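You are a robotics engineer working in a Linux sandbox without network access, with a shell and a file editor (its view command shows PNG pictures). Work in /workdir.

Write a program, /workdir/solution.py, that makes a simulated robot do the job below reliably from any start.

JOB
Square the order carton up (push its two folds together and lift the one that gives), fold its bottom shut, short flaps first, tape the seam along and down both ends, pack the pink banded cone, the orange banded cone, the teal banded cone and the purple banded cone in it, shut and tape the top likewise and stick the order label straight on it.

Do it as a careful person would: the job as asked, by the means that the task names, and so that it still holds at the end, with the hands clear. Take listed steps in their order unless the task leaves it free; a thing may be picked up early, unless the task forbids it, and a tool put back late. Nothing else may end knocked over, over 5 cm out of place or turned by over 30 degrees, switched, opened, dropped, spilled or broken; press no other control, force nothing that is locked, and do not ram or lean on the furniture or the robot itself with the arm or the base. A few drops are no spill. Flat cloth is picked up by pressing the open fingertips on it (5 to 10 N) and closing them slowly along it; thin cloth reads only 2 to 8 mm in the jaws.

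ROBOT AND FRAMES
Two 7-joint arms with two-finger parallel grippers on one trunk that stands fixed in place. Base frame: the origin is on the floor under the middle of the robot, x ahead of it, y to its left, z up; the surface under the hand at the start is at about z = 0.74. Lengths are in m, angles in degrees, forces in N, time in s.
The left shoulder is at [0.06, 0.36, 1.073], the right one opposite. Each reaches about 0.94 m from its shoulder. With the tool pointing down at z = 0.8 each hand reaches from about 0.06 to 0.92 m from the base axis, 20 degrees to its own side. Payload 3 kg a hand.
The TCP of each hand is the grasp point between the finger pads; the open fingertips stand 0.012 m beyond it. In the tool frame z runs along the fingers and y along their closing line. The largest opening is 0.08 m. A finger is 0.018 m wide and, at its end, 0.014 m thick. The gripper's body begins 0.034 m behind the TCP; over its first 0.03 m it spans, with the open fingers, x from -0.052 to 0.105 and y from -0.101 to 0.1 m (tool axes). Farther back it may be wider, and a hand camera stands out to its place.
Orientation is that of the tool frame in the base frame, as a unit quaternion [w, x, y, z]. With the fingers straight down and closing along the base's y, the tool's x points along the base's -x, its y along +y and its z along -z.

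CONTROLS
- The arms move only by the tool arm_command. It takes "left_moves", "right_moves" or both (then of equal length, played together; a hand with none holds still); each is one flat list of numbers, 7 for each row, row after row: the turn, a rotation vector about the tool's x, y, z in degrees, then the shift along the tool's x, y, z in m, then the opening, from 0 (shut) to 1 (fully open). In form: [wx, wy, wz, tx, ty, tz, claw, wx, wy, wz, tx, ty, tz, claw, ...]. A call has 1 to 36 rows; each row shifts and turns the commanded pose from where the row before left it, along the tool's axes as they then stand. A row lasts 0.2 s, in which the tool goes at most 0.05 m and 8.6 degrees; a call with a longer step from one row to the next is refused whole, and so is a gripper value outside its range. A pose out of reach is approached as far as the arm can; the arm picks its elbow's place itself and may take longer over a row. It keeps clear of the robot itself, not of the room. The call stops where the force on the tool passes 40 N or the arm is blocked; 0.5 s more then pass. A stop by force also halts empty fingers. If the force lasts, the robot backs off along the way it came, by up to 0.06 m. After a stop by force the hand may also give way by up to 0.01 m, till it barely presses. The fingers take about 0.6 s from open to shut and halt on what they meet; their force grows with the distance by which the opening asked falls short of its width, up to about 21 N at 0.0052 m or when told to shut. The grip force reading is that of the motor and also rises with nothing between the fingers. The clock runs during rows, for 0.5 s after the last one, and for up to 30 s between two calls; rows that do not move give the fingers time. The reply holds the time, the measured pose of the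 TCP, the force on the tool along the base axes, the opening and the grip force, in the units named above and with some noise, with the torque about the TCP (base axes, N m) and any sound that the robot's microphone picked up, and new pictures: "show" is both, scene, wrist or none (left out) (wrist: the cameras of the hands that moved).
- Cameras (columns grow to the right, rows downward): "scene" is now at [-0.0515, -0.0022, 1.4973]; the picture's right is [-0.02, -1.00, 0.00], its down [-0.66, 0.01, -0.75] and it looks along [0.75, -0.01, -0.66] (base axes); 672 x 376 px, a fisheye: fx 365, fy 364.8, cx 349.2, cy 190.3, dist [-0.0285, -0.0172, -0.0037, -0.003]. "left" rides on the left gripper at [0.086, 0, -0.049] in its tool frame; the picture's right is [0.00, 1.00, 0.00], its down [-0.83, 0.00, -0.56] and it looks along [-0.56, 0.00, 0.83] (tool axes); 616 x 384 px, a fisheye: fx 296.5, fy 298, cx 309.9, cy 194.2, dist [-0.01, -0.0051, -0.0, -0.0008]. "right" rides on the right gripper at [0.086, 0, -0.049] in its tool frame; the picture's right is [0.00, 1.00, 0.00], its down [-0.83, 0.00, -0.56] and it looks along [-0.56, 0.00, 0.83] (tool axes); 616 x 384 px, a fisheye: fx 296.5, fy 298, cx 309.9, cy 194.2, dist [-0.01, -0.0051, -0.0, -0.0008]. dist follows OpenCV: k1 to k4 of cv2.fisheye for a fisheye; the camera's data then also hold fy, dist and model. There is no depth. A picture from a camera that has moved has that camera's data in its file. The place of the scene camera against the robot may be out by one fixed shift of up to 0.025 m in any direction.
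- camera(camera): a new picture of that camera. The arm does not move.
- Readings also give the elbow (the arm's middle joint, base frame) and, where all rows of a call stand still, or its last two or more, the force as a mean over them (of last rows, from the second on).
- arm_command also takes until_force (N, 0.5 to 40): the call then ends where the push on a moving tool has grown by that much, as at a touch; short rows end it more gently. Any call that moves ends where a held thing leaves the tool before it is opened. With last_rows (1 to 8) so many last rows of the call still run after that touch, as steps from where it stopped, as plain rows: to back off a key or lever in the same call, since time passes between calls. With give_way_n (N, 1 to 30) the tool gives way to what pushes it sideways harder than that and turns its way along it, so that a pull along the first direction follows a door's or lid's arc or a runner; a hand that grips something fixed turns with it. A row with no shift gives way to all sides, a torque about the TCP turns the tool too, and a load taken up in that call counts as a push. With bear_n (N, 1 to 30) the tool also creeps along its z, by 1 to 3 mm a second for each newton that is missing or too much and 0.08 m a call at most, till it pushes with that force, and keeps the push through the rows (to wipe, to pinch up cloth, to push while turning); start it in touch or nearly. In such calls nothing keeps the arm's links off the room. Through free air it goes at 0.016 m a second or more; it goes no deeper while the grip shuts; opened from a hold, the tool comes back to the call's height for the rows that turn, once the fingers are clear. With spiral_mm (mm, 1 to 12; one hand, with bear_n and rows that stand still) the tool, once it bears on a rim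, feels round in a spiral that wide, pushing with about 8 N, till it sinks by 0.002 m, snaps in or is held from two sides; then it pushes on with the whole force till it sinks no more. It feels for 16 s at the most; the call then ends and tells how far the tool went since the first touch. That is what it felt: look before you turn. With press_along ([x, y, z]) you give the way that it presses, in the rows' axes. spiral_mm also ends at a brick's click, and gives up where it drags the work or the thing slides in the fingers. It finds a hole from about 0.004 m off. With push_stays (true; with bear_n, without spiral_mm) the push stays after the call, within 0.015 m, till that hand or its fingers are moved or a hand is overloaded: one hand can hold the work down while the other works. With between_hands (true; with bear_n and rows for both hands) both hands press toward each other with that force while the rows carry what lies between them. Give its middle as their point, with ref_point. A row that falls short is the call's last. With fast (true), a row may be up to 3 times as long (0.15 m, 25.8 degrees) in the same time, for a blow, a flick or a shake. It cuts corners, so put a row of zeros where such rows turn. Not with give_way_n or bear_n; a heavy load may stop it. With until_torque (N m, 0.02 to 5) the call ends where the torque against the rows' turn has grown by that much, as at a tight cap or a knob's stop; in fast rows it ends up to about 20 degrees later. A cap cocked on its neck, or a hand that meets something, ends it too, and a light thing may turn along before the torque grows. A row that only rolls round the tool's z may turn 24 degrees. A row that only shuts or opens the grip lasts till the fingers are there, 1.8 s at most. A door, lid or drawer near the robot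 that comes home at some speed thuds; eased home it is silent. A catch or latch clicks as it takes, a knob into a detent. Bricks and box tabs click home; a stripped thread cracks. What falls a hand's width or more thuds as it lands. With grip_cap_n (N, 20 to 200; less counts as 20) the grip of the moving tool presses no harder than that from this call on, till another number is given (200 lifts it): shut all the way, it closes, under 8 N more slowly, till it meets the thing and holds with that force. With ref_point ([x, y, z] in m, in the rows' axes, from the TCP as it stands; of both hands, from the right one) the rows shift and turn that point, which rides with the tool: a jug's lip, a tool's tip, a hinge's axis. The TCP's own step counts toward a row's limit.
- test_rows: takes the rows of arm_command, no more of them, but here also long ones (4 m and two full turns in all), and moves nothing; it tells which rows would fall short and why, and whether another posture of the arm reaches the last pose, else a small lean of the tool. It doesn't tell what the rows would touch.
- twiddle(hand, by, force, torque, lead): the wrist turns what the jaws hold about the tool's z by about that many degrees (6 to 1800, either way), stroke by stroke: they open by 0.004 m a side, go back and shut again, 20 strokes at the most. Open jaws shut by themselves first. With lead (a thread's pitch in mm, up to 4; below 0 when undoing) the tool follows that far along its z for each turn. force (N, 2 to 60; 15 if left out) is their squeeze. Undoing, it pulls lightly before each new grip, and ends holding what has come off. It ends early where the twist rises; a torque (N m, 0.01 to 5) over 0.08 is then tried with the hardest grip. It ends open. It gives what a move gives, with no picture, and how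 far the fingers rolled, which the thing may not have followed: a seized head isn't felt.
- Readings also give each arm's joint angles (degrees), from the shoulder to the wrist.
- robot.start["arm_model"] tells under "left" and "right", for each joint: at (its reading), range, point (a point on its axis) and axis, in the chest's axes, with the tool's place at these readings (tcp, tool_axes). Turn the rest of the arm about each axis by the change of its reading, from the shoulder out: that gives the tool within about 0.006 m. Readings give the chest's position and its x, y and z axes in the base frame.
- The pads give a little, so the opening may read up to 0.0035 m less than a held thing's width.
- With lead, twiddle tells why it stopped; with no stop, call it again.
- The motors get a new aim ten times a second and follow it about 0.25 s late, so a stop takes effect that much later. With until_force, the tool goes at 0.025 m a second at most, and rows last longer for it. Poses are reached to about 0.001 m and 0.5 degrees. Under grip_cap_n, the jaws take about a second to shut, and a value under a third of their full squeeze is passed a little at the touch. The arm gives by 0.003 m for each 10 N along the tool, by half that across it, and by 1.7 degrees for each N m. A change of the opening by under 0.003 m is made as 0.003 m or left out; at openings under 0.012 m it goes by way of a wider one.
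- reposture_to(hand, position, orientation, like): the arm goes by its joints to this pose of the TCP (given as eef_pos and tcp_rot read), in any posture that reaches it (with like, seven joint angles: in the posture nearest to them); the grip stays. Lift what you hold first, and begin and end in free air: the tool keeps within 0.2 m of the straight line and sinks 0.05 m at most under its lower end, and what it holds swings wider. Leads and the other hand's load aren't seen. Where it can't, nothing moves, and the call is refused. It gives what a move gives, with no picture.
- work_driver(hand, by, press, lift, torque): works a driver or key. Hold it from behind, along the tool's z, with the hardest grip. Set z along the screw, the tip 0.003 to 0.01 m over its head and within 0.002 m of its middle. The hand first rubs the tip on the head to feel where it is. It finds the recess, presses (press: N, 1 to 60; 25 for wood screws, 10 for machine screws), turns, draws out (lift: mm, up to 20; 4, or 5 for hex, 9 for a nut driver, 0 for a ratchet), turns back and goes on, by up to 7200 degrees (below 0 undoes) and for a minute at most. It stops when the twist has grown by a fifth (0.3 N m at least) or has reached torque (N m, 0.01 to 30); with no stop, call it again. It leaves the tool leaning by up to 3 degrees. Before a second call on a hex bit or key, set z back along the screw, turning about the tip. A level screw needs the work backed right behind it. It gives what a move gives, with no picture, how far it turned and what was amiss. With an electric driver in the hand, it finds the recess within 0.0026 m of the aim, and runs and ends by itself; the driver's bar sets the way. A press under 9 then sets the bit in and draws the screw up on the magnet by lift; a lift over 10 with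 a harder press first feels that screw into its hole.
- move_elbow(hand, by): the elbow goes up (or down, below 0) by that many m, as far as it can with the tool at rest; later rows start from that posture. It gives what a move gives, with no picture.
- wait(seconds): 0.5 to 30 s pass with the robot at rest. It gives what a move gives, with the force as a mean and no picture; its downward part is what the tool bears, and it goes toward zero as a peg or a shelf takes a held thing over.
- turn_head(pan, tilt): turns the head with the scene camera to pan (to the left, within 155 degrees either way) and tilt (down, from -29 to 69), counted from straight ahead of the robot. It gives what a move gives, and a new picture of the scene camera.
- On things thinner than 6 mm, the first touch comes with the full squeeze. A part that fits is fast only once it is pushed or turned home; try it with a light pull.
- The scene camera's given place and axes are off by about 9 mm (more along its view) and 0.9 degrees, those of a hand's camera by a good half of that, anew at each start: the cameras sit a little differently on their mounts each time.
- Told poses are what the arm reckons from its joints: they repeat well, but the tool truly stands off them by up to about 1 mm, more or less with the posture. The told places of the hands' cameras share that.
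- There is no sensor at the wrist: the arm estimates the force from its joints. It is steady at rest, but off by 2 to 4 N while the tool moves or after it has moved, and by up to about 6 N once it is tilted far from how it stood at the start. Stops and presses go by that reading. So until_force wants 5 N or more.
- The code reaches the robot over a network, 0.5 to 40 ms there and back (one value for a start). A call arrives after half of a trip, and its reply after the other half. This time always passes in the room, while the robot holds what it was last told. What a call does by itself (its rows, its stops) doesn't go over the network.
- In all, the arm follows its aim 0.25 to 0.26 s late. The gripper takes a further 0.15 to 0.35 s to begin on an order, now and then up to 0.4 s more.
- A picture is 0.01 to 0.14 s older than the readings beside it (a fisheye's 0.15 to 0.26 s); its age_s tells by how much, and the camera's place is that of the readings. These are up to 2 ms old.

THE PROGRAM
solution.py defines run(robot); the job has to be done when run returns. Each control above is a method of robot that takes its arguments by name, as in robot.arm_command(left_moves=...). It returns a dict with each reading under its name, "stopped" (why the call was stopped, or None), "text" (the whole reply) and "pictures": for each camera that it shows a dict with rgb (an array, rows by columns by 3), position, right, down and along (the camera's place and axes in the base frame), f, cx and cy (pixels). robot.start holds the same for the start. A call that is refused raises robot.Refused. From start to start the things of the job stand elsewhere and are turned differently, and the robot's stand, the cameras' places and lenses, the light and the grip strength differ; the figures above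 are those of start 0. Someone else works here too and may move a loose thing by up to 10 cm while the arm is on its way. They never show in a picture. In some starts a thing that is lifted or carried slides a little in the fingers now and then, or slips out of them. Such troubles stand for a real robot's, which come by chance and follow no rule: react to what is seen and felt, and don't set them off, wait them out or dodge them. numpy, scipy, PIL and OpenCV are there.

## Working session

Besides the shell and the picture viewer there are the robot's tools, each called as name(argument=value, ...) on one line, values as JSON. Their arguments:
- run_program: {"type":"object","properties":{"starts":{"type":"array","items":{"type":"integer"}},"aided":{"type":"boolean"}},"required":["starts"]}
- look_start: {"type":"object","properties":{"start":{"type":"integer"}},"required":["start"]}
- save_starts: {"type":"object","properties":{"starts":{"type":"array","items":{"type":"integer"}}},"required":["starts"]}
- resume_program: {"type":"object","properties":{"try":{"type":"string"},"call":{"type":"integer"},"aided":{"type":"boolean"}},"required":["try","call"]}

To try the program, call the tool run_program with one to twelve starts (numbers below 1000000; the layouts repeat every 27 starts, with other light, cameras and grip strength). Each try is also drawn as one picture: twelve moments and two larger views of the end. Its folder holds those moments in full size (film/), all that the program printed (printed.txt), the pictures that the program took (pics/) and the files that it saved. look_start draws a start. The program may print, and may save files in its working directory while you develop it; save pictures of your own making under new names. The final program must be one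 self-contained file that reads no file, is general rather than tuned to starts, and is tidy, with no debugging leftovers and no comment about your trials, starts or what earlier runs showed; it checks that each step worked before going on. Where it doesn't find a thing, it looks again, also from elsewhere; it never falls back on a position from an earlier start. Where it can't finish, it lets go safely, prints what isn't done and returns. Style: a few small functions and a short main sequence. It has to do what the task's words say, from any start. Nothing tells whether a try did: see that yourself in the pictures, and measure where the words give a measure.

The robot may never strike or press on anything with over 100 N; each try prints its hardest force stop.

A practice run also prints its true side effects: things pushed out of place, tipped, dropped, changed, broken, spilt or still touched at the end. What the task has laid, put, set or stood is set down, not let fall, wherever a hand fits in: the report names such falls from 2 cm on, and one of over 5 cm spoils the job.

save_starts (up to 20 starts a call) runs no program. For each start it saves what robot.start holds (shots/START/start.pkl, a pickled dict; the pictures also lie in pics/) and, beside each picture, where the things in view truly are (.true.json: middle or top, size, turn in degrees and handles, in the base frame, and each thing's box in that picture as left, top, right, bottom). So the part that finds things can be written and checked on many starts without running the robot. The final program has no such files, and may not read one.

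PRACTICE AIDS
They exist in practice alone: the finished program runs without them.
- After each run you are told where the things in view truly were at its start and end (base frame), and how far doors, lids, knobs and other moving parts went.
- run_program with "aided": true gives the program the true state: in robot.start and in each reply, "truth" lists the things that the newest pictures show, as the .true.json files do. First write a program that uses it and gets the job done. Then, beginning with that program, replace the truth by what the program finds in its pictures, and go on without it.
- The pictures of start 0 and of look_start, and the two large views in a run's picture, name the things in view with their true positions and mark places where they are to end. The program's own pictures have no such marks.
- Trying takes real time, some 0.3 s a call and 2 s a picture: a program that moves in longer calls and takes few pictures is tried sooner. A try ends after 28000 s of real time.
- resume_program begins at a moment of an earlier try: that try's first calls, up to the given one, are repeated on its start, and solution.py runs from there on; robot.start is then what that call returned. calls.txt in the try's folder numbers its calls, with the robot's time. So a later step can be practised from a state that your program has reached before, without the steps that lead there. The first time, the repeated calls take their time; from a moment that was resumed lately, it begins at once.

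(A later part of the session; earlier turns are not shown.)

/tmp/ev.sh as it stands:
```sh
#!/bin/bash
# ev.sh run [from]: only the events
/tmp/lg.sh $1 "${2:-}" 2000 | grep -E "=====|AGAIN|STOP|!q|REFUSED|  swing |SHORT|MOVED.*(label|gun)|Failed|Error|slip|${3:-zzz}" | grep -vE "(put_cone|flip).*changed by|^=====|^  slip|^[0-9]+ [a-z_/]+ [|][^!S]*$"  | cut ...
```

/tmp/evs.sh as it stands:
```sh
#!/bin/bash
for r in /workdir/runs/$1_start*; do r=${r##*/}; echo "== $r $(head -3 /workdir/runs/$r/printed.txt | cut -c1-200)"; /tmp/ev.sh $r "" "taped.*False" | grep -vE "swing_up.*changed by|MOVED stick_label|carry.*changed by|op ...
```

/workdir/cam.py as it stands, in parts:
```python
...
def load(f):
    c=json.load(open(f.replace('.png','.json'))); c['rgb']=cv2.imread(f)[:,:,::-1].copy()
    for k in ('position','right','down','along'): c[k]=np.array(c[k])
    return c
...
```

run_program(starts=[3002,3009,3010,3011,3012,3013,3014,3015,3016,3017])

```text
start 3002: the program ran to its end; ended at 1113 s after 652 calls; force stops 0; side effects: none; picture: runs/110_start3002/film.png
truly, at the start (base frame, m): pink banded cone middle [0.436, -0.171, 0.787], turned -152.0 degrees; order carton inside top [0.605, 0.129, 0.818], turned -115.0 degrees; orange banded cone middle [0.512, -0.219, 0.787], turned -71.0 degrees; teal banded cone middle [0.622, -0.351, 0.787], turned -22.0 degrees; purple banded cone middle [0.731, -0.286, 0.787], turned 11.0 degrees; order label middle [0.737, -0.144, 0.815], turned -112.0 degrees; order carton back bottom flap middle [0.501, 0.012, 0.751], turned to 0.0 degrees (shut 90.0, open 0.0); order carton right bottom flap middle [0.492, -0.017, 0.744], turned to -0.0 degrees (shut 90.0, open 0.0); order carton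 front bottom flap middle [0.565, 0.148, 0.742], turned to 0.0 degrees (shut 90.0, open 0.0); order carton back wall middle [0.591, -0.03, 0.751], turned to 178.0 degrees (shut 90.0, open 0.0); order carton left bottom flap middle [0.581, 0.173, 0.748], turned to 0.0 degrees (shut 90.0, open 0.0); order carton right wall middle [0.578, -0.057, 0.744], turned to 2.0 degrees (shut 90.0, open 0.0); order carton left wall middle [0.667, 0.133, 0.748], turned to 2.0 degrees (shut 90.0, open 0.0); order carton back top flap middle [0.68, -0.072, 0.751], turned to 0.0 degrees (shut 90.0, open 0.0); order carton right top flap middle [0.664, -0.098, 0.744], turned to -0.0 degrees (shut 90.0, open 0.0)
truly, at the end (base frame, m): order carton middle [0.501, 0.163, 0.802], turned 6.0 degrees; order label middle [0.517, 0.051, 0.865], turned -85.0 degrees; order carton front top flap middle [0.505, 0.125, 0.863], turned to 90.2 degrees (shut 90.0, open 0.0); order carton right top flap middle [0.575, 0.094, 0.859], turned to 90.0 degrees (shut 90.0, open 0.0); order carton left top flap middle [0.438, 0.078, 0.859], turned to 90.0 degrees (shut 90.0, open 0.0); order carton back top flap middle [0.509, 0.048, 0.863], turned to 90.3 degrees (shut 90.0, open 0.0); order carton left wall middle [0.4, 0.075, 0.802], turned to 91.3 degrees (shut 90.0, open 0.0); red tape gun middle [0.588, 0.385, 0.769], turned 1.0 degrees
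truly, parts that move: order carton back bottom flap turns from 90 (shut) to 0 (open) degrees: 0 at the start, -20.9 to 90.3 on the way, 90 at the end; order carton right bottom flap turns from 90 (shut) to 0 (open) degrees: -0 at the start, -0 to 100 on the way, 89.7 at the end; order carton front bottom flap turns from 90 (shut) to 0 (open) degrees: 0 at the start, -1.5 to 90.3 on the way, 90 at the end; order carton back wall turns from 90 (shut) to 0 (open) degrees: 178 at the start, 45 to 178 on the way, 88.7 at the end; order carton left bottom flap turns from 90 (shut) to 0 (open) degrees: 0 at the start, 0 to 99.2 on the way, 89.7 at the end; order carton right wall turns from 90 (shut) to 0 (open) degrees: 2 at the start, 2 to 135 on the way, 91.3 at the end; order carton left wall turns from 90 (shut) to 0 (open) degrees: 2 at the start, 2 to 135 on the way, 91.3 at the end; order carton back top flap turns from 90 (shut) to 0 (open) degrees: 0 at the start, -48.6 to 90.4 on the way, 90.3 at the end

start 3009: the program ran to its end; ended at 1155 s after 664 calls; force stops 0; side effects: none; picture: runs/110_start3009/film.png
truly, at the start (base frame, m): pink banded cone middle [0.499, -0.146, 0.787], turned 137.0 degrees; order carton inside top [0.473, 0.18, 0.818], turned -94.0 degrees; orange banded cone middle [0.355, -0.334, 0.787], turned -144.0 degrees; teal banded cone middle [0.395, -0.179, 0.787], turned -158.0 degrees; purple banded cone middle [0.484, -0.325, 0.787], turned -40.0 degrees; order label middle [0.609, -0.153, 0.815], turned -82.0 degrees; leaflet middle [0.799, 0.23, 0.873], turned -103.0 degrees; order carton left top flap middle [0.624, 0.2, 0.748], turned to 0.0 degrees (shut 90.0, open 0.0); order carton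 left wall middle [0.529, 0.206, 0.748], turned to 2.0 degrees (shut 90.0, open 0.0); order carton front top flap middle [0.626, 0.17, 0.742], turned to 0.0 degrees (shut 90.0, open 0.0); red tape gun middle [0.485, 0.379, 0.769], turned 4.0 degrees; order carton left bottom flap middle [0.435, 0.213, 0.748], turned to 0.0 degrees (shut 90.0, open 0.0); order carton back top flap middle [0.616, 0.02, 0.751], turned to 0.0 degrees (shut 90.0, open 0.0); order carton front bottom flap middle [0.429, 0.183, 0.742], turned to 0.0 degrees (shut 90.0, open 0.0); order carton back wall middle [0.517, 0.027, 0.751], turned to 178.0 degrees (shut 90.0, open 0.0); label feeder middle [0.635, -0.149, 0.777], turned -82.0 degrees
truly, at the end (base frame, m): order carton middle [0.434, 0.089, 0.802], turned 1.0 degrees; order label middle [0.443, -0.025, 0.865], turned -89.0 degrees; order carton front top flap middle [0.435, 0.051, 0.863], turned to 90.2 degrees (shut 90.0, open 0.0); order carton back top flap middle [0.432, -0.027, 0.863], turned to 90.3 degrees (shut 90.0, open 0.0); order carton right top flap middle [0.502, 0.015, 0.859], turned to 90.0 degrees (shut 90.0, open 0.0); red tape gun middle [0.484, 0.379, 0.769], turned 4.0 degrees; order carton left top flap middle [0.365, 0.01, 0.859], turned to 90.0 degrees (shut 90.0, open 0.0); order carton back wall middle [0.433, -0.065, 0.802], turned to 88.6 degrees (shut 90.0, open 0.0); label feeder middle [0.635, -0.149, 0.777], turned -82.0 degrees
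truly, parts that move: order carton left top flap turns from 90 (shut) to 0 (open) degrees: 0 at the start, -22.7 to 91.1 on the way, 90 at the end; order carton left wall turns from 90 (shut) to 0 (open) degrees: 2 at the start, 2 to 135 on the way, 91.4 at the end; order carton front top flap turns from 90 (shut) to 0 (open) degrees: 0 at the start, -48.8 to 90.4 on the way, 90.2 at the end; order carton left bottom flap turns from 90 (shut) to 0 (open) degrees: 0 at the start, 0 to 99.4 on the way, 89.7 at the end; order carton back top flap turns from 90 (shut) to 0 (open) degrees: 0 at the start, -49 to 90.4 on the way, 90.3 at the end; order carton front bottom flap turns from 90 (shut) to 0 (open) degrees: 0 at the start, 0 to 90.4 on the way, 90 at the end; order carton back wall turns from 90 (shut) to 0 (open) degrees: 178 at the start, 45 to 178 on the way, 88.6 at the end; order carton right wall turns from 90 (shut) to 0 (open) degrees: 2 at the start, 2 to 135 on the way, 91.4 at the end

start 3010: the program ran to its end; ended at 1272 s after 720 calls; force stops 0; side effects: none; picture: runs/110_start3010/film.png
truly, at the start (base frame, m): pink banded cone middle [0.393, -0.251, 0.787], turned -165.0 degrees; order carton inside top [0.549, 0.302, 0.818], turned -100.0 degrees; orange banded cone middle [0.414, -0.073, 0.787], turned 6.0 degrees; teal banded cone middle [0.513, -0.015, 0.787], turned -6.0 degrees; purple banded cone middle [0.552, -0.255, 0.787], turned -31.0 degrees; order label middle [0.619, -0.06, 0.815], turned -99.0 degrees; order carton left wall middle [0.608, 0.322, 0.748], turned to 2.0 degrees (shut 90.0, open 0.0); order carton left bottom flap middle [0.514, 0.339, 0.748], turned to 0.0 degrees (shut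 90.0, open 0.0); order carton front bottom flap middle [0.505, 0.31, 0.742], turned to 0.0 degrees (shut 90.0, open 0.0); order carton back wall middle [0.577, 0.145, 0.751], turned to 178.0 degrees (shut 90.0, open 0.0); order carton back bottom flap middle [0.479, 0.162, 0.751], turned to 0.0 degrees (shut 90.0, open 0.0); order carton right wall middle [0.572, 0.115, 0.744], turned to 2.0 degrees (shut 90.0, open 0.0); order carton left top flap middle [0.701, 0.306, 0.748], turned to 0.0 degrees (shut 90.0, open 0.0); order carton right bottom flap middle [0.478, 0.132, 0.744], turned to -0.0 degrees (shut 90.0, open 0.0); order carton front top flap middle [0.7, 0.276, 0.742], turned to 0.0 degrees (shut 90.0, open 0.0); order carton back top flap middle [0.674, 0.128, 0.751], turned to 0.0 degrees (shut 90.0, open 0.0)
truly, at the end (base frame, m): order carton middle [0.438, 0.215, 0.802], turned 1.0 degrees; order label middle [0.448, 0.101, 0.865], turned -89.0 degrees; order carton front top flap middle [0.439, 0.177, 0.863], turned to 90.2 degrees (shut 90.0, open 0.0); order carton right top flap middle [0.507, 0.141, 0.859], turned to 90.0 degrees (shut 90.0, open 0.0); order carton back top flap middle [0.437, 0.099, 0.863], turned to 90.3 degrees (shut 90.0, open 0.0); order carton left top flap middle [0.369, 0.135, 0.859], turned to 90.0 degrees (shut 90.0, open 0.0); order carton right wall middle [0.545, 0.141, 0.802], turned to 91.5 degrees (shut 90.0, open 0.0); order carton left wall middle [0.331, 0.136, 0.802], turned to 91.5 degrees (shut 90.0, open 0.0); order carton back wall middle [0.438, 0.061, 0.802], turned to 88.5 degrees (shut 90.0, open 0.0)
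truly, parts that move: order carton left wall turns from 90 (shut) to 0 (open) degrees: 2 at the start, 2 to 135 on the way, 91.5 at the end; order carton left bottom flap turns from 90 (shut) to 0 (open) degrees: 0 at the start, 0 to 99.1 on the way, 89.7 at the end; order carton front bottom flap turns from 90 (shut) to 0 (open) degrees: 0 at the start, -1.4 to 90.4 on the way, 90 at the end; order carton back wall turns from 90 (shut) to 0 (open) degrees: 178 at the start, 45 to 178 on the way, 88.5 at the end; order carton back bottom flap turns from 90 (shut) to 0 (open) degrees: 0 at the start, -14.2 to 90.3 on the way, 90 at the end; order carton right wall turns from 90 (shut) to 0 (open) degrees: 2 at the start, 2 to 135 on the way, 91.5 at the end; order carton left top flap turns from 90 (shut) to 0 (open) degrees: 0 at the start, -25.4 to 90.7 on the way, 90 at the end; order carton right bottom flap turns from 90 (shut) to 0 (open) degrees: -0 at the start, -0 to 100.3 on the way, 89.8 at the end

start 3011: the program ran to its end; ended at 1182 s after 671 calls; force stops 0; side effects: none; picture: runs/110_start3011/film.png
truly, at the start (base frame, m): pink banded cone middle [0.506, -0.135, 0.787], turned -85.0 degrees; order carton inside top [0.63, 0.201, 0.818], turned -79.0 degrees; orange banded cone middle [0.681, -0.1, 0.787], turned 25.0 degrees; teal banded cone middle [0.743, -0.256, 0.787], turned 69.0 degrees; purple banded cone middle [0.606, -0.114, 0.787], turned 114.0 degrees; order label middle [0.793, -0.107, 0.815], turned -99.0 degrees; order carton left wall middle [0.678, 0.241, 0.748], turned to 2.0 degrees (shut 90.0, open 0.0); order carton left bottom flap middle [0.585, 0.223, 0.748], turned to 0.0 degrees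 (shut 90.0, open 0.0); order carton front bottom flap middle [0.586, 0.192, 0.742], turned to 0.0 degrees (shut 90.0, open 0.0); order carton left top flap middle [0.771, 0.258, 0.748], turned to 0.0 degrees (shut 90.0, open 0.0); red tape gun middle [0.655, 0.424, 0.769], turned -6.0 degrees; order carton front top flap middle [0.781, 0.229, 0.742], turned to 0.0 degrees (shut 90.0, open 0.0); order carton back wall middle [0.712, 0.064, 0.751], turned to 178.0 degrees (shut 90.0, open 0.0); order carton back bottom flap middle [0.614, 0.045, 0.751], turned to 0.0 degrees (shut 90.0, open 0.0); order carton back top flap middle [0.809, 0.082, 0.751], turned to 0.0 degrees (shut 90.0, open 0.0); label feeder middle [0.818, -0.111, 0.777], turned -99.0 degrees
truly, at the end (base frame, m): order carton middle [0.545, 0.16, 0.802], turned 11.0 degrees; order label middle [0.571, 0.05, 0.865], turned -79.0 degrees; order carton front top flap middle [0.552, 0.123, 0.863], turned to 90.2 degrees (shut 90.0, open 0.0); order carton left top flap middle [0.491, 0.07, 0.859], turned to 90.0 degrees (shut 90.0, open 0.0); order carton right top flap middle [0.626, 0.099, 0.859], turned to 90.0 degrees (shut 90.0, open 0.0); order carton back top flap middle [0.565, 0.046, 0.863], turned to 90.3 degrees (shut 90.0, open 0.0); order carton left wall middle [0.454, 0.063, 0.802], turned to 91.1 degrees (shut 90.0, open 0.0); order carton right wall middle [0.663, 0.105, 0.802], turned to 91.1 degrees (shut 90.0, open 0.0)
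truly, parts that move: order carton left wall turns from 90 (shut) to 0 (open) degrees: 2 at the start, 2 to 135 on the way, 91.1 at the end; order carton left bottom flap turns from 90 (shut) to 0 (open) degrees: 0 at the start, 0 to 101.8 on the way, 89.7 at the end; order carton front bottom flap turns from 90 (shut) to 0 (open) degrees: 0 at the start, -1.4 to 90.3 on the way, 90 at the end; order carton left top flap turns from 90 (shut) to 0 (open) degrees: 0 at the start, -22.9 to 90.7 on the way, 90 at the end; order carton front top flap turns from 90 (shut) to 0 (open) degrees: 0 at the start, -48.9 to 90.4 on the way, 90.2 at the end; order carton back wall turns from 90 (shut) to 0 (open) degrees: 178 at the start, 45 to 178 on the way, 88.9 at the end; order carton back bottom flap turns from 90 (shut) to 0 (open) degrees: 0 at the start, -23.1 to 90.3 on the way, 90 at the end; order carton back top flap turns from 90 (shut) to 0 (open) degrees: 0 at the start, -49.3 to 90.4 on the way, 90.3 at the end

start 3012: the program ran to its end; ended at 1155 s after 688 calls; force stops 0; side effects: none; picture: runs/110_start3012/film.png
truly, at the start (base frame, m): pink banded cone middle [0.478, -0.234, 0.787], turned -130.0 degrees; order carton inside top [0.516, 0.137, 0.818], turned -88.0 degrees; orange banded cone middle [0.562, -0.394, 0.787], turned -152.0 degrees; teal banded cone middle [0.733, -0.346, 0.787], turned 143.0 degrees; purple banded cone middle [0.771, -0.168, 0.787], turned 122.0 degrees; order label middle [0.612, -0.196, 0.815], turned -113.0 degrees; label feeder middle [0.636, -0.207, 0.777], turned -113.0 degrees; order carton left top flap middle [0.664, 0.173, 0.748], turned to 0.0 degrees (shut 90.0, open 0.0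); order carton front top flap middle [0.669, 0.143, 0.742], turned to 0.0 degrees (shut 90.0, open 0.0); order carton left wall middle [0.569, 0.169, 0.748], turned to 2.0 degrees (shut 90.0, open 0.0); order carton back top flap middle [0.675, -0.007, 0.751], turned to 0.0 degrees (shut 90.0, open 0.0); order carton back wall middle [0.576, -0.011, 0.751], turned to 178.0 degrees (shut 90.0, open 0.0); order carton right wall middle [0.577, -0.041, 0.744], turned to 2.0 degrees (shut 90.0, open 0.0); order carton left bottom flap middle [0.474, 0.166, 0.748], turned to 0.0 degrees (shut 90.0, open 0.0); order carton front bottom flap middle [0.472, 0.135, 0.742], turned to 0.0 degrees (shut 90.0, open 0.0); red tape gun middle [0.588, 0.338, 0.769], turned 5.0 degrees
truly, at the end (base frame, m): order carton middle [0.498, 0.14, 0.802], turned 1.0 degrees; order label middle [0.505, 0.024, 0.865], turned -89.0 degrees; order carton front top flap middle [0.499, 0.102, 0.863], turned to 90.1 degrees (shut 90.0, open 0.0); order carton right top flap middle [0.567, 0.066, 0.859], turned to 89.9 degrees (shut 90.0, open 0.0); order carton left top flap middle [0.429, 0.06, 0.859], turned to 89.9 degrees (shut 90.0, open 0.0); order carton back top flap middle [0.497, 0.024, 0.863], turned to 90.3 degrees (shut 90.0, open 0.0); label feeder middle [0.636, -0.207, 0.777], turned -113.0 degrees; red tape gun middle [0.59, 0.337, 0.769], turned 5.0 degrees; order carton left wall middle [0.391, 0.06, 0.802], turned to 91.5 degrees (shut 90.0, open 0.0)
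truly, parts that move: order carton left top flap turns from 90 (shut) to 0 (open) degrees: 0 at the start, -22.7 to 90.4 on the way, 89.9 at the end; order carton front top flap turns from 90 (shut) to 0 (open) degrees: 0 at the start, -48.6 to 90.4 on the way, 90.1 at the end; order carton left wall turns from 90 (shut) to 0 (open) degrees: 2 at the start, 2 to 135 on the way, 91.5 at the end; order carton back top flap turns from 90 (shut) to 0 (open) degrees: 0 at the start, -48.7 to 90.4 on the way, 90.3 at the end; order carton back wall turns from 90 (shut) to 0 (open) degrees: 178 at the start, 45 to 178 on the way, 88.5 at the end; order carton right wall turns from 90 (shut) to 0 (open) degrees: 2 at the start, 2 to 135 on the way, 91.6 at the end; order carton left bottom flap turns from 90 (shut) to 0 (open) degrees: 0 at the start, 0 to 96.8 on the way, 89.7 at the end; order carton front bottom flap turns from 90 (shut) to 0 (open) degrees: 0 at the start, -1.4 to 90.3 on the way, 90 at the end

start 3013: the program ran to its end; ended at 1328 s after 773 calls; force stops 0; side effects: none; picture: runs/110_start3013/film.png
truly, at the start (base frame, m): pink banded cone middle [0.682, -0.276, 0.787], turned -107.0 degrees; order carton inside top [0.6, 0.175, 0.818], turned -90.0 degrees; orange banded cone middle [0.563, -0.308, 0.787], turned 139.0 degrees; teal banded cone middle [0.482, -0.264, 0.787], turned 120.0 degrees; purple banded cone middle [0.495, -0.177, 0.787], turned -10.0 degrees; order label middle [0.765, -0.175, 0.815], turned -90.0 degrees; order carton left bottom flap middle [0.56, 0.205, 0.748], turned to 0.0 degrees (shut 90.0, open 0.0); order carton left wall middle [0.655, 0.205, 0.748], turned to 2.0 degrees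 (shut 90.0, open 0.0); order carton front bottom flap middle [0.556, 0.175, 0.742], turned to 0.0 degrees (shut 90.0, open 0.0); order carton back bottom flap middle [0.556, 0.025, 0.751], turned to 0.0 degrees (shut 90.0, open 0.0); order carton back wall middle [0.655, 0.025, 0.751], turned to 178.0 degrees (shut 90.0, open 0.0); order carton left top flap middle [0.75, 0.205, 0.748], turned to 0.0 degrees (shut 90.0, open 0.0); order carton front top flap middle [0.754, 0.175, 0.742], turned to 0.0 degrees (shut 90.0, open 0.0); order carton right bottom flap middle [0.56, -0.005, 0.744], turned to -0.0 degrees (shut 90.0, open 0.0); order carton right wall middle [0.655, -0.005, 0.744], turned to 2.0 degrees (shut 90.0, open 0.0); order carton back top flap middle [0.754, 0.025, 0.751], turned to 0.0 degrees (shut 90.0, open 0.0)
truly, at the end (base frame, m): order carton middle [0.529, 0.13, 0.802], turned 15.0 degrees; order label middle [0.56, 0.02, 0.866], turned -78.0 degrees; order carton front top flap middle [0.539, 0.094, 0.863], turned to 90.2 degrees (shut 90.0, open 0.0); order carton right top flap middle [0.614, 0.075, 0.859], turned to 90.0 degrees (shut 90.0, open 0.0); order carton left top flap middle [0.482, 0.037, 0.859], turned to 90.0 degrees (shut 90.0, open 0.0); order carton back top flap middle [0.557, 0.018, 0.863], turned to 90.3 degrees (shut 90.0, open 0.0)
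truly, parts that move: order carton left bottom flap turns from 90 (shut) to 0 (open) degrees: 0 at the start, 0 to 95.8 on the way, 89.7 at the end; order carton left wall turns from 90 (shut) to 0 (open) degrees: 2 at the start, 2 to 135 on the way, 91.1 at the end; order carton front bottom flap turns from 90 (shut) to 0 (open) degrees: 0 at the start, -1.3 to 90.3 on the way, 90 at the end; order carton back bottom flap turns from 90 (shut) to 0 (open) degrees: 0 at the start, -23.3 to 90.3 on the way, 90 at the end; order carton back wall turns from 90 (shut) to 0 (open) degrees: 178 at the start, 45 to 178 on the way, 88.9 at the end; order carton left top flap turns from 90 (shut) to 0 (open) degrees: 0 at the start, -22.1 to 90.6 on the way, 90 at the end; order carton front top flap turns from 90 (shut) to 0 (open) degrees: 0 at the start, -49 to 90.4 on the way, 90.2 at the end; order carton right bottom flap turns from 90 (shut) to 0 (open) degrees: -0 at the start, -0 to 97.7 on the way, 89.8 at the end

start 3014: the program ran to its end; ended at 1104 s after 652 calls; force stops 0; side effects: none; picture: runs/110_start3014/film.png
truly, at the start (base frame, m): pink banded cone middle [0.471, -0.115, 0.787], turned 165.0 degrees; order carton inside top [0.498, 0.253, 0.818], turned -103.0 degrees; orange banded cone middle [0.595, -0.182, 0.787], turned 171.0 degrees; teal banded cone middle [0.622, -0.306, 0.787], turned 141.0 degrees; purple banded cone middle [0.429, -0.214, 0.787], turned -130.0 degrees; order label middle [0.711, -0.159, 0.815], turned -115.0 degrees; order carton left wall middle [0.558, 0.27, 0.748], turned to 2.0 degrees (shut 90.0, open 0.0); order carton left top flap middle [0.65, 0.248, 0.748], turned to 0.0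 degrees (shut 90.0, open 0.0); order carton left bottom flap middle [0.465, 0.292, 0.748], turned to 0.0 degrees (shut 90.0, open 0.0); order carton front top flap middle [0.647, 0.218, 0.742], turned to 0.0 degrees (shut 90.0, open 0.0); order carton front bottom flap middle [0.455, 0.263, 0.742], turned to 0.0 degrees (shut 90.0, open 0.0); order carton back wall middle [0.517, 0.095, 0.751], turned to 178.0 degrees (shut 90.0, open 0.0); label feeder middle [0.735, -0.17, 0.777], turned -115.0 degrees; order carton back top flap middle [0.613, 0.072, 0.751], turned to 0.0 degrees (shut 90.0, open 0.0); red tape gun middle [0.614, 0.441, 0.769], turned 2.0 degrees; order carton back bottom flap middle [0.421, 0.117, 0.751], turned to 0.0 degrees (shut 90.0, open 0.0)
truly, at the end (base frame, m): order carton middle [0.51, 0.16, 0.802], turned 8.0 degrees; order label middle [0.532, 0.047, 0.865], turned -82.0 degrees; order carton front top flap middle [0.515, 0.122, 0.863], turned to 90.2 degrees (shut 90.0, open 0.0); order carton right top flap middle [0.586, 0.094, 0.859], turned to 90.0 degrees (shut 90.0, open 0.0); order carton left top flap middle [0.451, 0.073, 0.859], turned to 90.0 degrees (shut 90.0, open 0.0); order carton back top flap middle [0.522, 0.045, 0.863], turned to 90.3 degrees (shut 90.0, open 0.0); order carton left wall middle [0.413, 0.069, 0.802], turned to 91.4 degrees (shut 90.0, open 0.0)
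truly, parts that move: order carton left wall turns from 90 (shut) to 0 (open) degrees: 2 at the start, 2 to 135 on the way, 91.4 at the end; order carton left top flap turns from 90 (shut) to 0 (open) degrees: 0 at the start, -24.5 to 90.6 on the way, 90 at the end; order carton left bottom flap turns from 90 (shut) to 0 (open) degrees: 0 at the start, 0 to 98.8 on the way, 89.7 at the end; order carton front top flap turns from 90 (shut) to 0 (open) degrees: 0 at the start, -48.6 to 90.4 on the way, 90.2 at the end; order carton front bottom flap turns from 90 (shut) to 0 (open) degrees: 0 at the start, -1.4 to 90.4 on the way, 90 at the end; order carton back wall turns from 90 (shut) to 0 (open) degrees: 178 at the start, 45 to 178 on the way, 88.6 at the end; order carton back top flap turns from 90 (shut) to 0 (open) degrees: 0 at the start, -48.8 to 90.4 on the way, 90.3 at the end; order carton back bottom flap turns from 90 (shut) to 0 (open) degrees: 0 at the start, -16.7 to 90.3 on the way, 90 at the end

start 3015: the program ran to its end; ended at 1177 s after 664 calls; force stops 0; side effects: none; picture: runs/110_start3015/film.png
truly, at the start (base frame, m): pink banded cone middle [0.455, -0.083, 0.787], turned 139.0 degrees; order carton inside top [0.402, 0.271, 0.818], turned -93.0 degrees; orange banded cone middle [0.583, -0.242, 0.787], turned -137.0 degrees; teal banded cone middle [0.364, -0.031, 0.787], turned -119.0 degrees; purple banded cone middle [0.369, -0.171, 0.787], turned 125.0 degrees; order label middle [0.599, -0.057, 0.815], turned -85.0 degrees; order carton left wall middle [0.459, 0.298, 0.748], turned to 2.0 degrees (shut 90.0, open 0.0); order carton back wall middle [0.448, 0.119, 0.751], turned to 178.0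 degrees (shut 90.0, open 0.0); order carton left top flap middle [0.554, 0.293, 0.748], turned to 0.0 degrees (shut 90.0, open 0.0); order carton front top flap middle [0.556, 0.262, 0.742], turned to 0.0 degrees (shut 90.0, open 0.0); order carton back top flap middle [0.547, 0.113, 0.751], turned to 0.0 degrees (shut 90.0, open 0.0); order carton left bottom flap middle [0.364, 0.304, 0.748], turned to 0.0 degrees (shut 90.0, open 0.0); order carton right wall middle [0.446, 0.088, 0.744], turned to 2.0 degrees (shut 90.0, open 0.0); order carton front bottom flap middle [0.358, 0.274, 0.742], turned to 0.0 degrees (shut 90.0, open 0.0); order carton right top flap middle [0.541, 0.083, 0.744], turned to -0.0 degrees (shut 90.0, open 0.0); order carton back bottom flap middle [0.349, 0.124, 0.751], turned to 0.0 degrees (shut 90.0, open 0.0)
truly, at the end (base frame, m): order carton middle [0.432, 0.191, 0.802], turned 1.0 degrees; order label middle [0.437, 0.077, 0.866], turned -90.0 degrees; order carton front top flap middle [0.432, 0.153, 0.864], turned to 89.0 degrees (shut 90.0, open 0.0); order carton right top flap middle [0.499, 0.116, 0.859], turned to 89.7 degrees (shut 90.0, open 0.0); order carton back top flap middle [0.429, 0.075, 0.863], turned to 89.6 degrees (shut 90.0, open 0.0); order carton left top flap middle [0.362, 0.112, 0.859], turned to 89.7 degrees (shut 90.0, open 0.0); order carton left wall middle [0.324, 0.113, 0.802], turned to 91.3 degrees (shut 90.0, open 0.0); order carton back wall middle [0.43, 0.037, 0.802], turned to 88.7 degrees (shut 90.0, open 0.0)
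truly, parts that move: order carton left wall turns from 90 (shut) to 0 (open) degrees: 2 at the start, 2 to 135 on the way, 91.3 at the end; order carton back wall turns from 90 (shut) to 0 (open) degrees: 178 at the start, 45 to 178 on the way, 88.7 at the end; order carton left top flap turns from 90 (shut) to 0 (open) degrees: 0 at the start, -25 to 91.3 on the way, 89.7 at the end; order carton front top flap turns from 90 (shut) to 0 (open) degrees: 0 at the start, -49 to 90.4 on the way, 89 at the end; order carton back top flap turns from 90 (shut) to 0 (open) degrees: 0 at the start, -48.9 to 90.4 on the way, 89.6 at the end; order carton left bottom flap turns from 90 (shut) to 0 (open) degrees: 0 at the start, 0 to 99.6 on the way, 89.7 at the end; order carton right wall turns from 90 (shut) to 0 (open) degrees: 2 at the start, 2 to 135 on the way, 91.3 at the end; order carton front bottom flap turns from 90 (shut) to 0 (open) degrees: 0 at the start, 0 to 90.4 on the way, 90 at the end

start 3016: the program ran to its end; ended at 1308 s after 729 calls; force stops 0; side effects: none; picture: runs/110_start3016/film.png
truly, at the start (base frame, m): pink banded cone middle [0.559, -0.261, 0.787], turned -96.0 degrees; order carton inside top [0.646, 0.192, 0.818], turned -97.0 degrees; orange banded cone middle [0.577, -0.172, 0.787], turned -125.0 degrees; teal banded cone middle [0.856, -0.019, 0.787], turned -150.0 degrees; purple banded cone middle [0.722, -0.284, 0.787], turned 23.0 degrees; order label middle [0.77, -0.173, 0.815], turned -81.0 degrees; order carton left bottom flap middle [0.609, 0.227, 0.748], turned to 0.0 degrees (shut 90.0, open 0.0); order carton front bottom flap middle [0.602, 0.197, 0.742], turned to 0.0 degrees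 (shut 90.0, open 0.0); order carton back bottom flap middle [0.584, 0.048, 0.751], turned to 0.0 degrees (shut 90.0, open 0.0); order carton right bottom flap middle [0.585, 0.018, 0.744], turned to -0.0 degrees (shut 90.0, open 0.0); order carton left wall middle [0.703, 0.215, 0.748], turned to 2.0 degrees (shut 90.0, open 0.0); order carton back wall middle [0.682, 0.037, 0.751], turned to 178.0 degrees (shut 90.0, open 0.0); order carton right wall middle [0.679, 0.007, 0.744], turned to 2.0 degrees (shut 90.0, open 0.0); label feeder middle [0.796, -0.168, 0.777], turned -81.0 degrees; red tape gun middle [0.719, 0.382, 0.769], turned 0.0 degrees
truly, at the end (base frame, m): order carton middle [0.574, 0.11, 0.802], turned 18.0 degrees; order label middle [0.617, 0.001, 0.865], turned -72.0 degrees; order carton front top flap middle [0.586, 0.074, 0.863], turned to 90.1 degrees (shut 90.0, open 0.0); order carton left top flap middle [0.532, 0.014, 0.859], turned to 90.0 degrees (shut 90.0, open 0.0); order carton right top flap middle [0.662, 0.059, 0.859], turned to 90.0 degrees (shut 90.0, open 0.0); order carton back top flap middle [0.607, -0.001, 0.863], turned to 90.3 degrees (shut 90.0, open 0.0)
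truly, parts that move: order carton left bottom flap turns from 90 (shut) to 0 (open) degrees: 0 at the start, 0 to 98.9 on the way, 89.7 at the end; order carton front bottom flap turns from 90 (shut) to 0 (open) degrees: 0 at the start, 0 to 90.3 on the way, 90 at the end; order carton back bottom flap turns from 90 (shut) to 0 (open) degrees: 0 at the start, -24.4 to 90.3 on the way, 90 at the end; order carton right bottom flap turns from 90 (shut) to 0 (open) degrees: -0 at the start, -0 to 99.8 on the way, 89.7 at the end; order carton left wall turns from 90 (shut) to 0 (open) degrees: 2 at the start, 2 to 135 on the way, 91.5 at the end; order carton back wall turns from 90 (shut) to 0 (open) degrees: 178 at the start, 45 to 178 on the way, 88.5 at the end; order carton right wall turns from 90 (shut) to 0 (open) degrees: 2 at the start, 2 to 135 on the way, 91.5 at the end; order carton left top flap turns from 90 (shut) to 0 (open) degrees: 0 at the start, -26.2 to 90.6 on the way, 90 at the end

start 3017: the program ran to its end; ended at 1192 s after 700 calls; force stops 0; side effects: none; picture: runs/110_start3017/film.png
truly, at the start (base frame, m): pink banded cone middle [0.502, -0.121, 0.787], turned -145.0 degrees; order carton inside top [0.454, 0.202, 0.818], turned -76.0 degrees; orange banded cone middle [0.49, -0.202, 0.787], turned 15.0 degrees; teal banded cone middle [0.394, -0.083, 0.787], turned 59.0 degrees; purple banded cone middle [0.563, -0.231, 0.787], turned -97.0 degrees; order label middle [0.658, -0.116, 0.815], turned -76.0 degrees; order carton left wall middle [0.499, 0.245, 0.748], turned to 2.0 degrees (shut 90.0, open 0.0); order carton left top flap middle [0.591, 0.269, 0.748], turned to 0.0 degrees (shut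 90.0, open 0.0); order carton front top flap middle [0.603, 0.241, 0.742], turned to 0.0 degrees (shut 90.0, open 0.0); order carton left bottom flap middle [0.407, 0.222, 0.748], turned to 0.0 degrees (shut 90.0, open 0.0); order carton back wall middle [0.544, 0.071, 0.751], turned to 178.0 degrees (shut 90.0, open 0.0); order carton back top flap middle [0.64, 0.095, 0.751], turned to 0.0 degrees (shut 90.0, open 0.0); order carton front bottom flap middle [0.411, 0.192, 0.742], turned to 0.0 degrees (shut 90.0, open 0.0); order carton right wall middle [0.552, 0.042, 0.744], turned to 2.0 degrees (shut 90.0, open 0.0); order carton right top flap middle [0.643, 0.065, 0.744], turned to -0.0 degrees (shut 90.0, open 0.0); order carton back bottom flap middle [0.448, 0.046, 0.751], turned to 0.0 degrees (shut 90.0, open 0.0)
truly, at the end (base frame, m): order carton middle [0.466, 0.098, 0.802], turned 19.0 degrees; order label middle [0.504, -0.009, 0.865], turned -71.0 degrees; order carton front top flap middle [0.478, 0.062, 0.863], turned to 90.2 degrees (shut 90.0, open 0.0); order carton right top flap middle [0.553, 0.047, 0.859], turned to 90.0 degrees (shut 90.0, open 0.0); order carton back top flap middle [0.499, -0.013, 0.863], turned to 90.3 degrees (shut 90.0, open 0.0); order carton left top flap middle [0.423, 0.002, 0.859], turned to 90.0 degrees (shut 90.0, open 0.0); order carton back wall middle [0.511, -0.049, 0.802], turned to 88.7 degrees (shut 90.0, open 0.0)
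truly, parts that move: order carton left wall turns from 90 (shut) to 0 (open) degrees: 2 at the start, 2 to 135 on the way, 91.3 at the end; order carton left top flap turns from 90 (shut) to 0 (open) degrees: 0 at the start, -23.6 to 91.2 on the way, 90 at the end; order carton front top flap turns from 90 (shut) to 0 (open) degrees: 0 at the start, -48.4 to 90.4 on the way, 90.2 at the end; order carton left bottom flap turns from 90 (shut) to 0 (open) degrees: 0 at the start, 0 to 99.8 on the way, 89.7 at the end; order carton back wall turns from 90 (shut) to 0 (open) degrees: 178 at the start, 45 to 178 on the way, 88.7 at the end; order carton back top flap turns from 90 (shut) to 0 (open) degrees: 0 at the start, -49.1 to 90.4 on the way, 90.3 at the end; order carton front bottom flap turns from 90 (shut) to 0 (open) degrees: 0 at the start, 0 to 90.3 on the way, 90 at the end; order carton right wall turns from 90 (shut) to 0 (open) degrees: 2 at the start, 2 to 135 on the way, 91.3 at the end
```

```bash
cd /workdir; /tmp/evs.sh 110 12
```

```text
== 110_start3002 
== 110_start3009 
  SHORT stick_label right  row 5 (row 5: the arm would meet the robot's body; short by 0.013 m and 0.0 degrees)
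  SHORT stick_label right  row 1 (row 1: the arm would meet the robot's body; short by 0.012 m and 0.0 degrees)
== 110_start3010 
382 put_cone | r 443,-181,1044 e25,-148,0 a2 F0,1,1 o0 !q5,-25,17,150,22,48,-85 STOP row 13 (right hand): the held thing left the tool; the comm heard
AGAIN the pink cone could not be packed
== 110_start3011 
== 110_start3012 
== 110_start3013 
  taped seal/tape_on_top [36, 37] False 000099999999
AGAIN the seam could not be taped
== 110_start3014 
== 110_start3015 
525 take_gun | l 442,449,1044 e1,0,-26 F-1,-1,1 o0 !q-11,-30,-3,155,0,47,-190 STOP row 5 (left hand): the held thing left the tool; the comman heard: 
AGAIN the tape gun could not be taken
560 bear_down/press | r 400,-142,880 e1,-1,16 F-3,3,21 !q11,-2,15,156,80,35,-136
561 bear_down/press | r 400,-142,880 e1,-1,16 F-4,3,24 !q11,-2,15,156,80,35,-136
== 110_start3016 
47 pick_cone/lift_cone | r 557,-259,929 F1,1,-1 o25 STOP row 3 (right hand): the held thing left the tool; the comma
AGAIN the pink cone could not be stood aside
  SHORT fly/clear left h row 3 (row 3: the arm is stretched; short by 0.011 m and 0.0 degrees)
  SHORT fly/clear left h row 6 (row 6: the arm is stretched; short by 0.018 m and 0.0 degrees)
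== 110_start3017 
AGAIN the seam could not be taped
```

```bash
cd /workdir && grep -n -B32 "tape_on_top.*False" runs/110_start3013/log.txt | cut -c1-150 | head -32; sed -n '/===== label/,$p' runs/110_start3013/log.txt | cut -c1-150 | head -30; echo; grep -n -B16 "AGAIN the seam" runs/110_start3017/log.txt | cut -c1-170
```

```text
142-[265 436] along_wall/roll | l 435,-8,1110 e-2,-2,-1 a3 F-12,-1,-4 o25 T-1.22 O24.8 
143-[266 436] along_wall/roll | l 435,-8,1111 e-2,-2,-1 a3 F-11,-1,-4 o25 T-1.29 O25.4 
144-[267 437] along_wall/roll | l 435,-8,1111 e-3,-2,0 a3 F-12,-1,-4 o26 T-1.13 O25.9 
145-[268 439] onto_top/roll | l 440,-4,1140 e0,0,0 a0 F-5,1,-3 o22 T0.15 O22.0 
146-[269 440] onto_top/roll | l 456,3,1140 e0,1,-1 a0 F-4,1,-4 o22 T0.29 O22.0 
147-[270 441] onto_top/press | l 457,3,1138 e0,0,0 a0 F-4,2,-3 o22 
148-[271 442] onto_top/press | l 456,3,1135 e0,1,0 a0 F-6,3,-2 o22 
149-[272 442] onto_top/press | l 456,3,1134 e0,0,0 a0 F-6,2,-1 o22 
150-[273 443] onto_top/press | l 456,3,1133 e0,0,1 a1 F-5,2,2 o22 
151-[274 444] onto_top/press | l 456,3,1133 e0,0,2 a1 F-6,2,5 o22 
152-[275 445] run_tape/roll | l 463,5,1129 e-1,-1,2 a0 F-5,0,4 o22 T0.52 O22.0 
153-[276 446] seal/run_tape | r 614,1,974 e0,-1,0 a0 F0,-1,0 o80 
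154-[277 447] seal/run_tape | r 613,1,954 e0,0,0 a0 F1,1,1 o80 
155-[278 448] bear_down/press | r 613,1,953 e0,-1,6 a0 F-2,-2,12 o80 
156-[279 448] bear_down/press | r 613,0,953 e0,-1,9 a0 F-3,-2,16 o80 
157-[280 449] bear_down/press | r 614,0,953 e0,-1,11 a0 F-4,-2,20 o80 
158-[281 450] bear_down/press | r 614,0,953 e0,-1,11 a0 F-4,-3,22 o80 
159-[283 458] run_tape/roll | l 726,124,1131 e0,1,2 a0 F-5,1,6 o22 T0.24 O22.0 
160-[283 458] run_tape/roll | l 726,124,1131 e0,1,2 a0 F-5,1,6 o22 T0.24 O22.0 
161-[284 465] run_tape/roll | l 833,171,1051 e0,0,-1 a0 F-4,1,-2 o22 T0.53 O22.0 
162-[285 466] along_wall/roll | l 826,170,1052 e2,3,-1 a2 F2,4,-2 o22 T1.47 O22.1  heard: rip
163-[286 467] along_wall/roll | l 826,170,1033 e2,3,-1 a1 F2,2,-2 o22 T1.52 O22.1  heard: rip
164-[287 469] along_wall/roll | l 826,170,1014 e2,3,-1 a1 F3,3,-2 o22 T1.39 O22.1  heard: rip
165-[288 472] run_tape/roll | l 784,150,1050 e2,2,-2 a1 F2,4,-4 o22 T1.31 O22.3  heard: snap
166-[289 473] run_tape/roll | l 805,159,1050 e0,0,-2 a1 F-6,1,-3 o22 T0.54 O22.3 
167-[290 478] run_tape/roll | l 525,187,1182 e0,0,-1 a0 F-5,0,-2 o22 T0.39 O22.0 
168-  slip 6.9 mm 5.3 deg grip 37.8
169-[296 490] return_gun/put_gun | l 608,368,880 e0,0,0 a0 F0,0,-4 o22 
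170-[297 492] return_gun/put_gun | l 608,368,771 e-1,0,0 a0 F1,0,-2 o22 
171-[298 494] return_gun/put_gun | l 608,368,771 e0,0,0 a0 F1,0,2 o64 
172-[299 495] return_gun/put_gun | l 607,368,871 e-1,1,0 a0 F1,1,-2 o64 
173-  fit seal/look [36, 37] card 588,57,22.2 a90 c1.00 s0.44 guess 587,61,24.1
===== label after call 720
  fit bring/look [88, 89] card 547,55,13.8 a14 c1.00 s0.45 guess 547,56,13.8
  plan stick_label/bring 557,56,11.4 cost 0.05 here 0.08
[732 1266] take_label/approach | r 654,-176,922 e0,0,0 a0 F4,-1,0 o32 
  fit take_label/approach [90] white slate 763,-177,0.2 a0 c1.00 s0.83 guess 767,-177,-0.4
[735 1268] stick_label/take_label | r 660,-177,822 e0,1,0 a0 F4,0,0 o32 
[736 1270] stick_label/take_label | r 709,-177,822 e0,0,0 a0 F3,-1,0 o32 
[737 1271] stick_label/take_label | r 710,-177,832 e1,0,10 a2 F0,-3,18 o2 
[738 1274] stick_label/take_label | r 680,-176,872 e0,1,0 a0 F4,0,0 o0 
[739 1277] stick_label/take_label | r 660,-177,1012 e0,0,0 a0 F4,-1,0 o0 
[742 1282] stick_label | r 538,15,959 e1,0,0 a0 F4,0,0 o0 
[743 1285] stick_label | r 515,10,895 e1,0,0 a0 F3,0,1 o0 
[747 1293] stick_label | l 597,34,902 e0,0,1 a0 F1,2,0 o0 
[748 1295] stick_label/dab | l 596,35,882 e0,0,1 a0 F-1,0,0 o0 
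[749 1295] dab/press | l 597,35,879 e0,0,2 a0 F-2,1,2 o0 
[750 1296] dab/press | l 597,35,879 e1,0,5 a0 F-4,2,8 o0 
[751 1297] dab/press | l 597,35,879 e1,0,6 a0 F-5,2,11 o0 
[752 1298] stick_label | r 515,10,895 e1,0,0 a0 F4,1,-1 o16 
[753 1301] stick_label | r 459,-4,924 e1,1,-1 a0 F3,0,0 o16 
[754 1303] stick_label | r 506,-199,975 e0,0,0 a0 F2,1,0 o16 
[755 1305] stick_label/dab | l 558,25,882 e1,0,0 a0 F-1,2,1 o0 
[756 1306] dab/press | l 558,25,879 e1,0,1 a0 F0,2,2 o0 
[757 1306] dab/press | l 558,25,879 e1,0,5 a0 F0,2,9 o0 
[758 1307] dab/press | l 558,25,879 e1,0,6 a0 F-1,3,12 o0 
[759 1308] dab/press | l 558,25,879 e1,0,7 a0 F-2,3,14 o0 
[760 1310] stick_label/dab | l 519,16,882 e1,0,0 a0 F1,1,0 o0 
[761 1311] dab/press | l 519,16,879 e1,0,1 a0 F-3,3,2 o0 
[762 1312] dab/press | l 519,16,879 e1,0,4 a0 F-4,3,8 o0 
[763 1312] dab/press | l 519,16,879 e1,0,6 a0 F-5,3,11 o0 
  fit stick_label/look [92, 93] white 560,19,11.6 a90 c1.00 s0.70 guess 556,19,13.8

254-===== top after call 492
255-  fit flap_angle/look [64, 65] card 487,6,17.1 a-48 c0.90 s0.56 guess 486,6,17.1
256-  fit flap_angle/look [66, 67] card 489,5,15.6 a-25 c0.85 s0.52 guess 487,6,17.1
257-[513 885] seal/fold_short | l 689,44,907 e0,0,0 a0 F1,2,-1 o80 | r 289,-34,907 e0,0,0 a0 F2,0,3 o80 
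258-[514 890] seal/fold_short | l 601,20,969 e0,0,-1 a0 F2,1,-1 o80 | r 377,-9,970 e0,0,0 a0 F2,1,1 o80 
259-  fit flap_angle/look [68, 69] card 489,7,16.2 a88 c1.00 s0.51 guess 489,5,15.6
260-[527 913] seal/fold_long | l 448,149,888 e0,0,0 a0 F-2,1,-2 o80 | r 530,-136,888 e0,0,0 a0 F1,-1,3 o80 
261-[528 916] seal/fold_long | l 476,52,877 e0,-2,3 a0 F-2,0,4 o80 | r 504,-41,880 e1,0,6 a0 F1,-1,13 o80 
262-[529 917] seal/fold_long | l 476,52,879 e1,-3,7 a1 F2,-6,13 o80 | r 502,-37,886 e0,0,4 a0 F2,-2,8 o80 
263-[530 920] seal/fold_long | r 537,14,883 e1,0,1 a0 F2,-4,6 o80 
264-[531 920] bear_down/press | r 537,14,880 e1,0,4 a0 F0,-4,10 o80 
265-[532 921] bear_down/press | r 537,14,879 e1,0,9 a0 F-4,-6,20 o80 
266-[533 922] bear_down/press | r 537,14,879 e1,0,11 a0 F-5,-7,25 o80 
267-[534 923] bear_down/press | r 538,14,879 e1,0,12 a0 F-6,-7,28 o80 
268-[535 925] seal/fold_long | l 446,157,1000 e0,-1,0 a0 F-1,0,-1 o80 
269-  fit seal/look [70, 71] card 489,23,18.1 a90 c0.93 s0.49 guess 489,7,16.2
270:AGAIN the seam could not be taped
```

```bash
cd /workdir && python3 - <<'E'
import pickle,glob
from PIL import Image
im=Image.new('RGB',(1232,768))
fs=[glob.glob('runs/110_start3013/p%03d_*.pkl'%n)[0] for n in (36,37)]+[sorted(glob.glob('runs/110_start3013/p*_*.pkl'))[-1],sorted(glob.glob('runs/110_start3015/p*_*.pkl'))[-1]]
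for i,f in enumerate(fs): im.paste(Image.fromarray(pickle.load(open(f,'rb'))['data']['rgb']).crop((154,30,462,222)).resize((616,384),Image.LANCZOS),(616*(i%2),384*(i//2)))
im.save('v/a.png')
E
```

```text
(no output)
```

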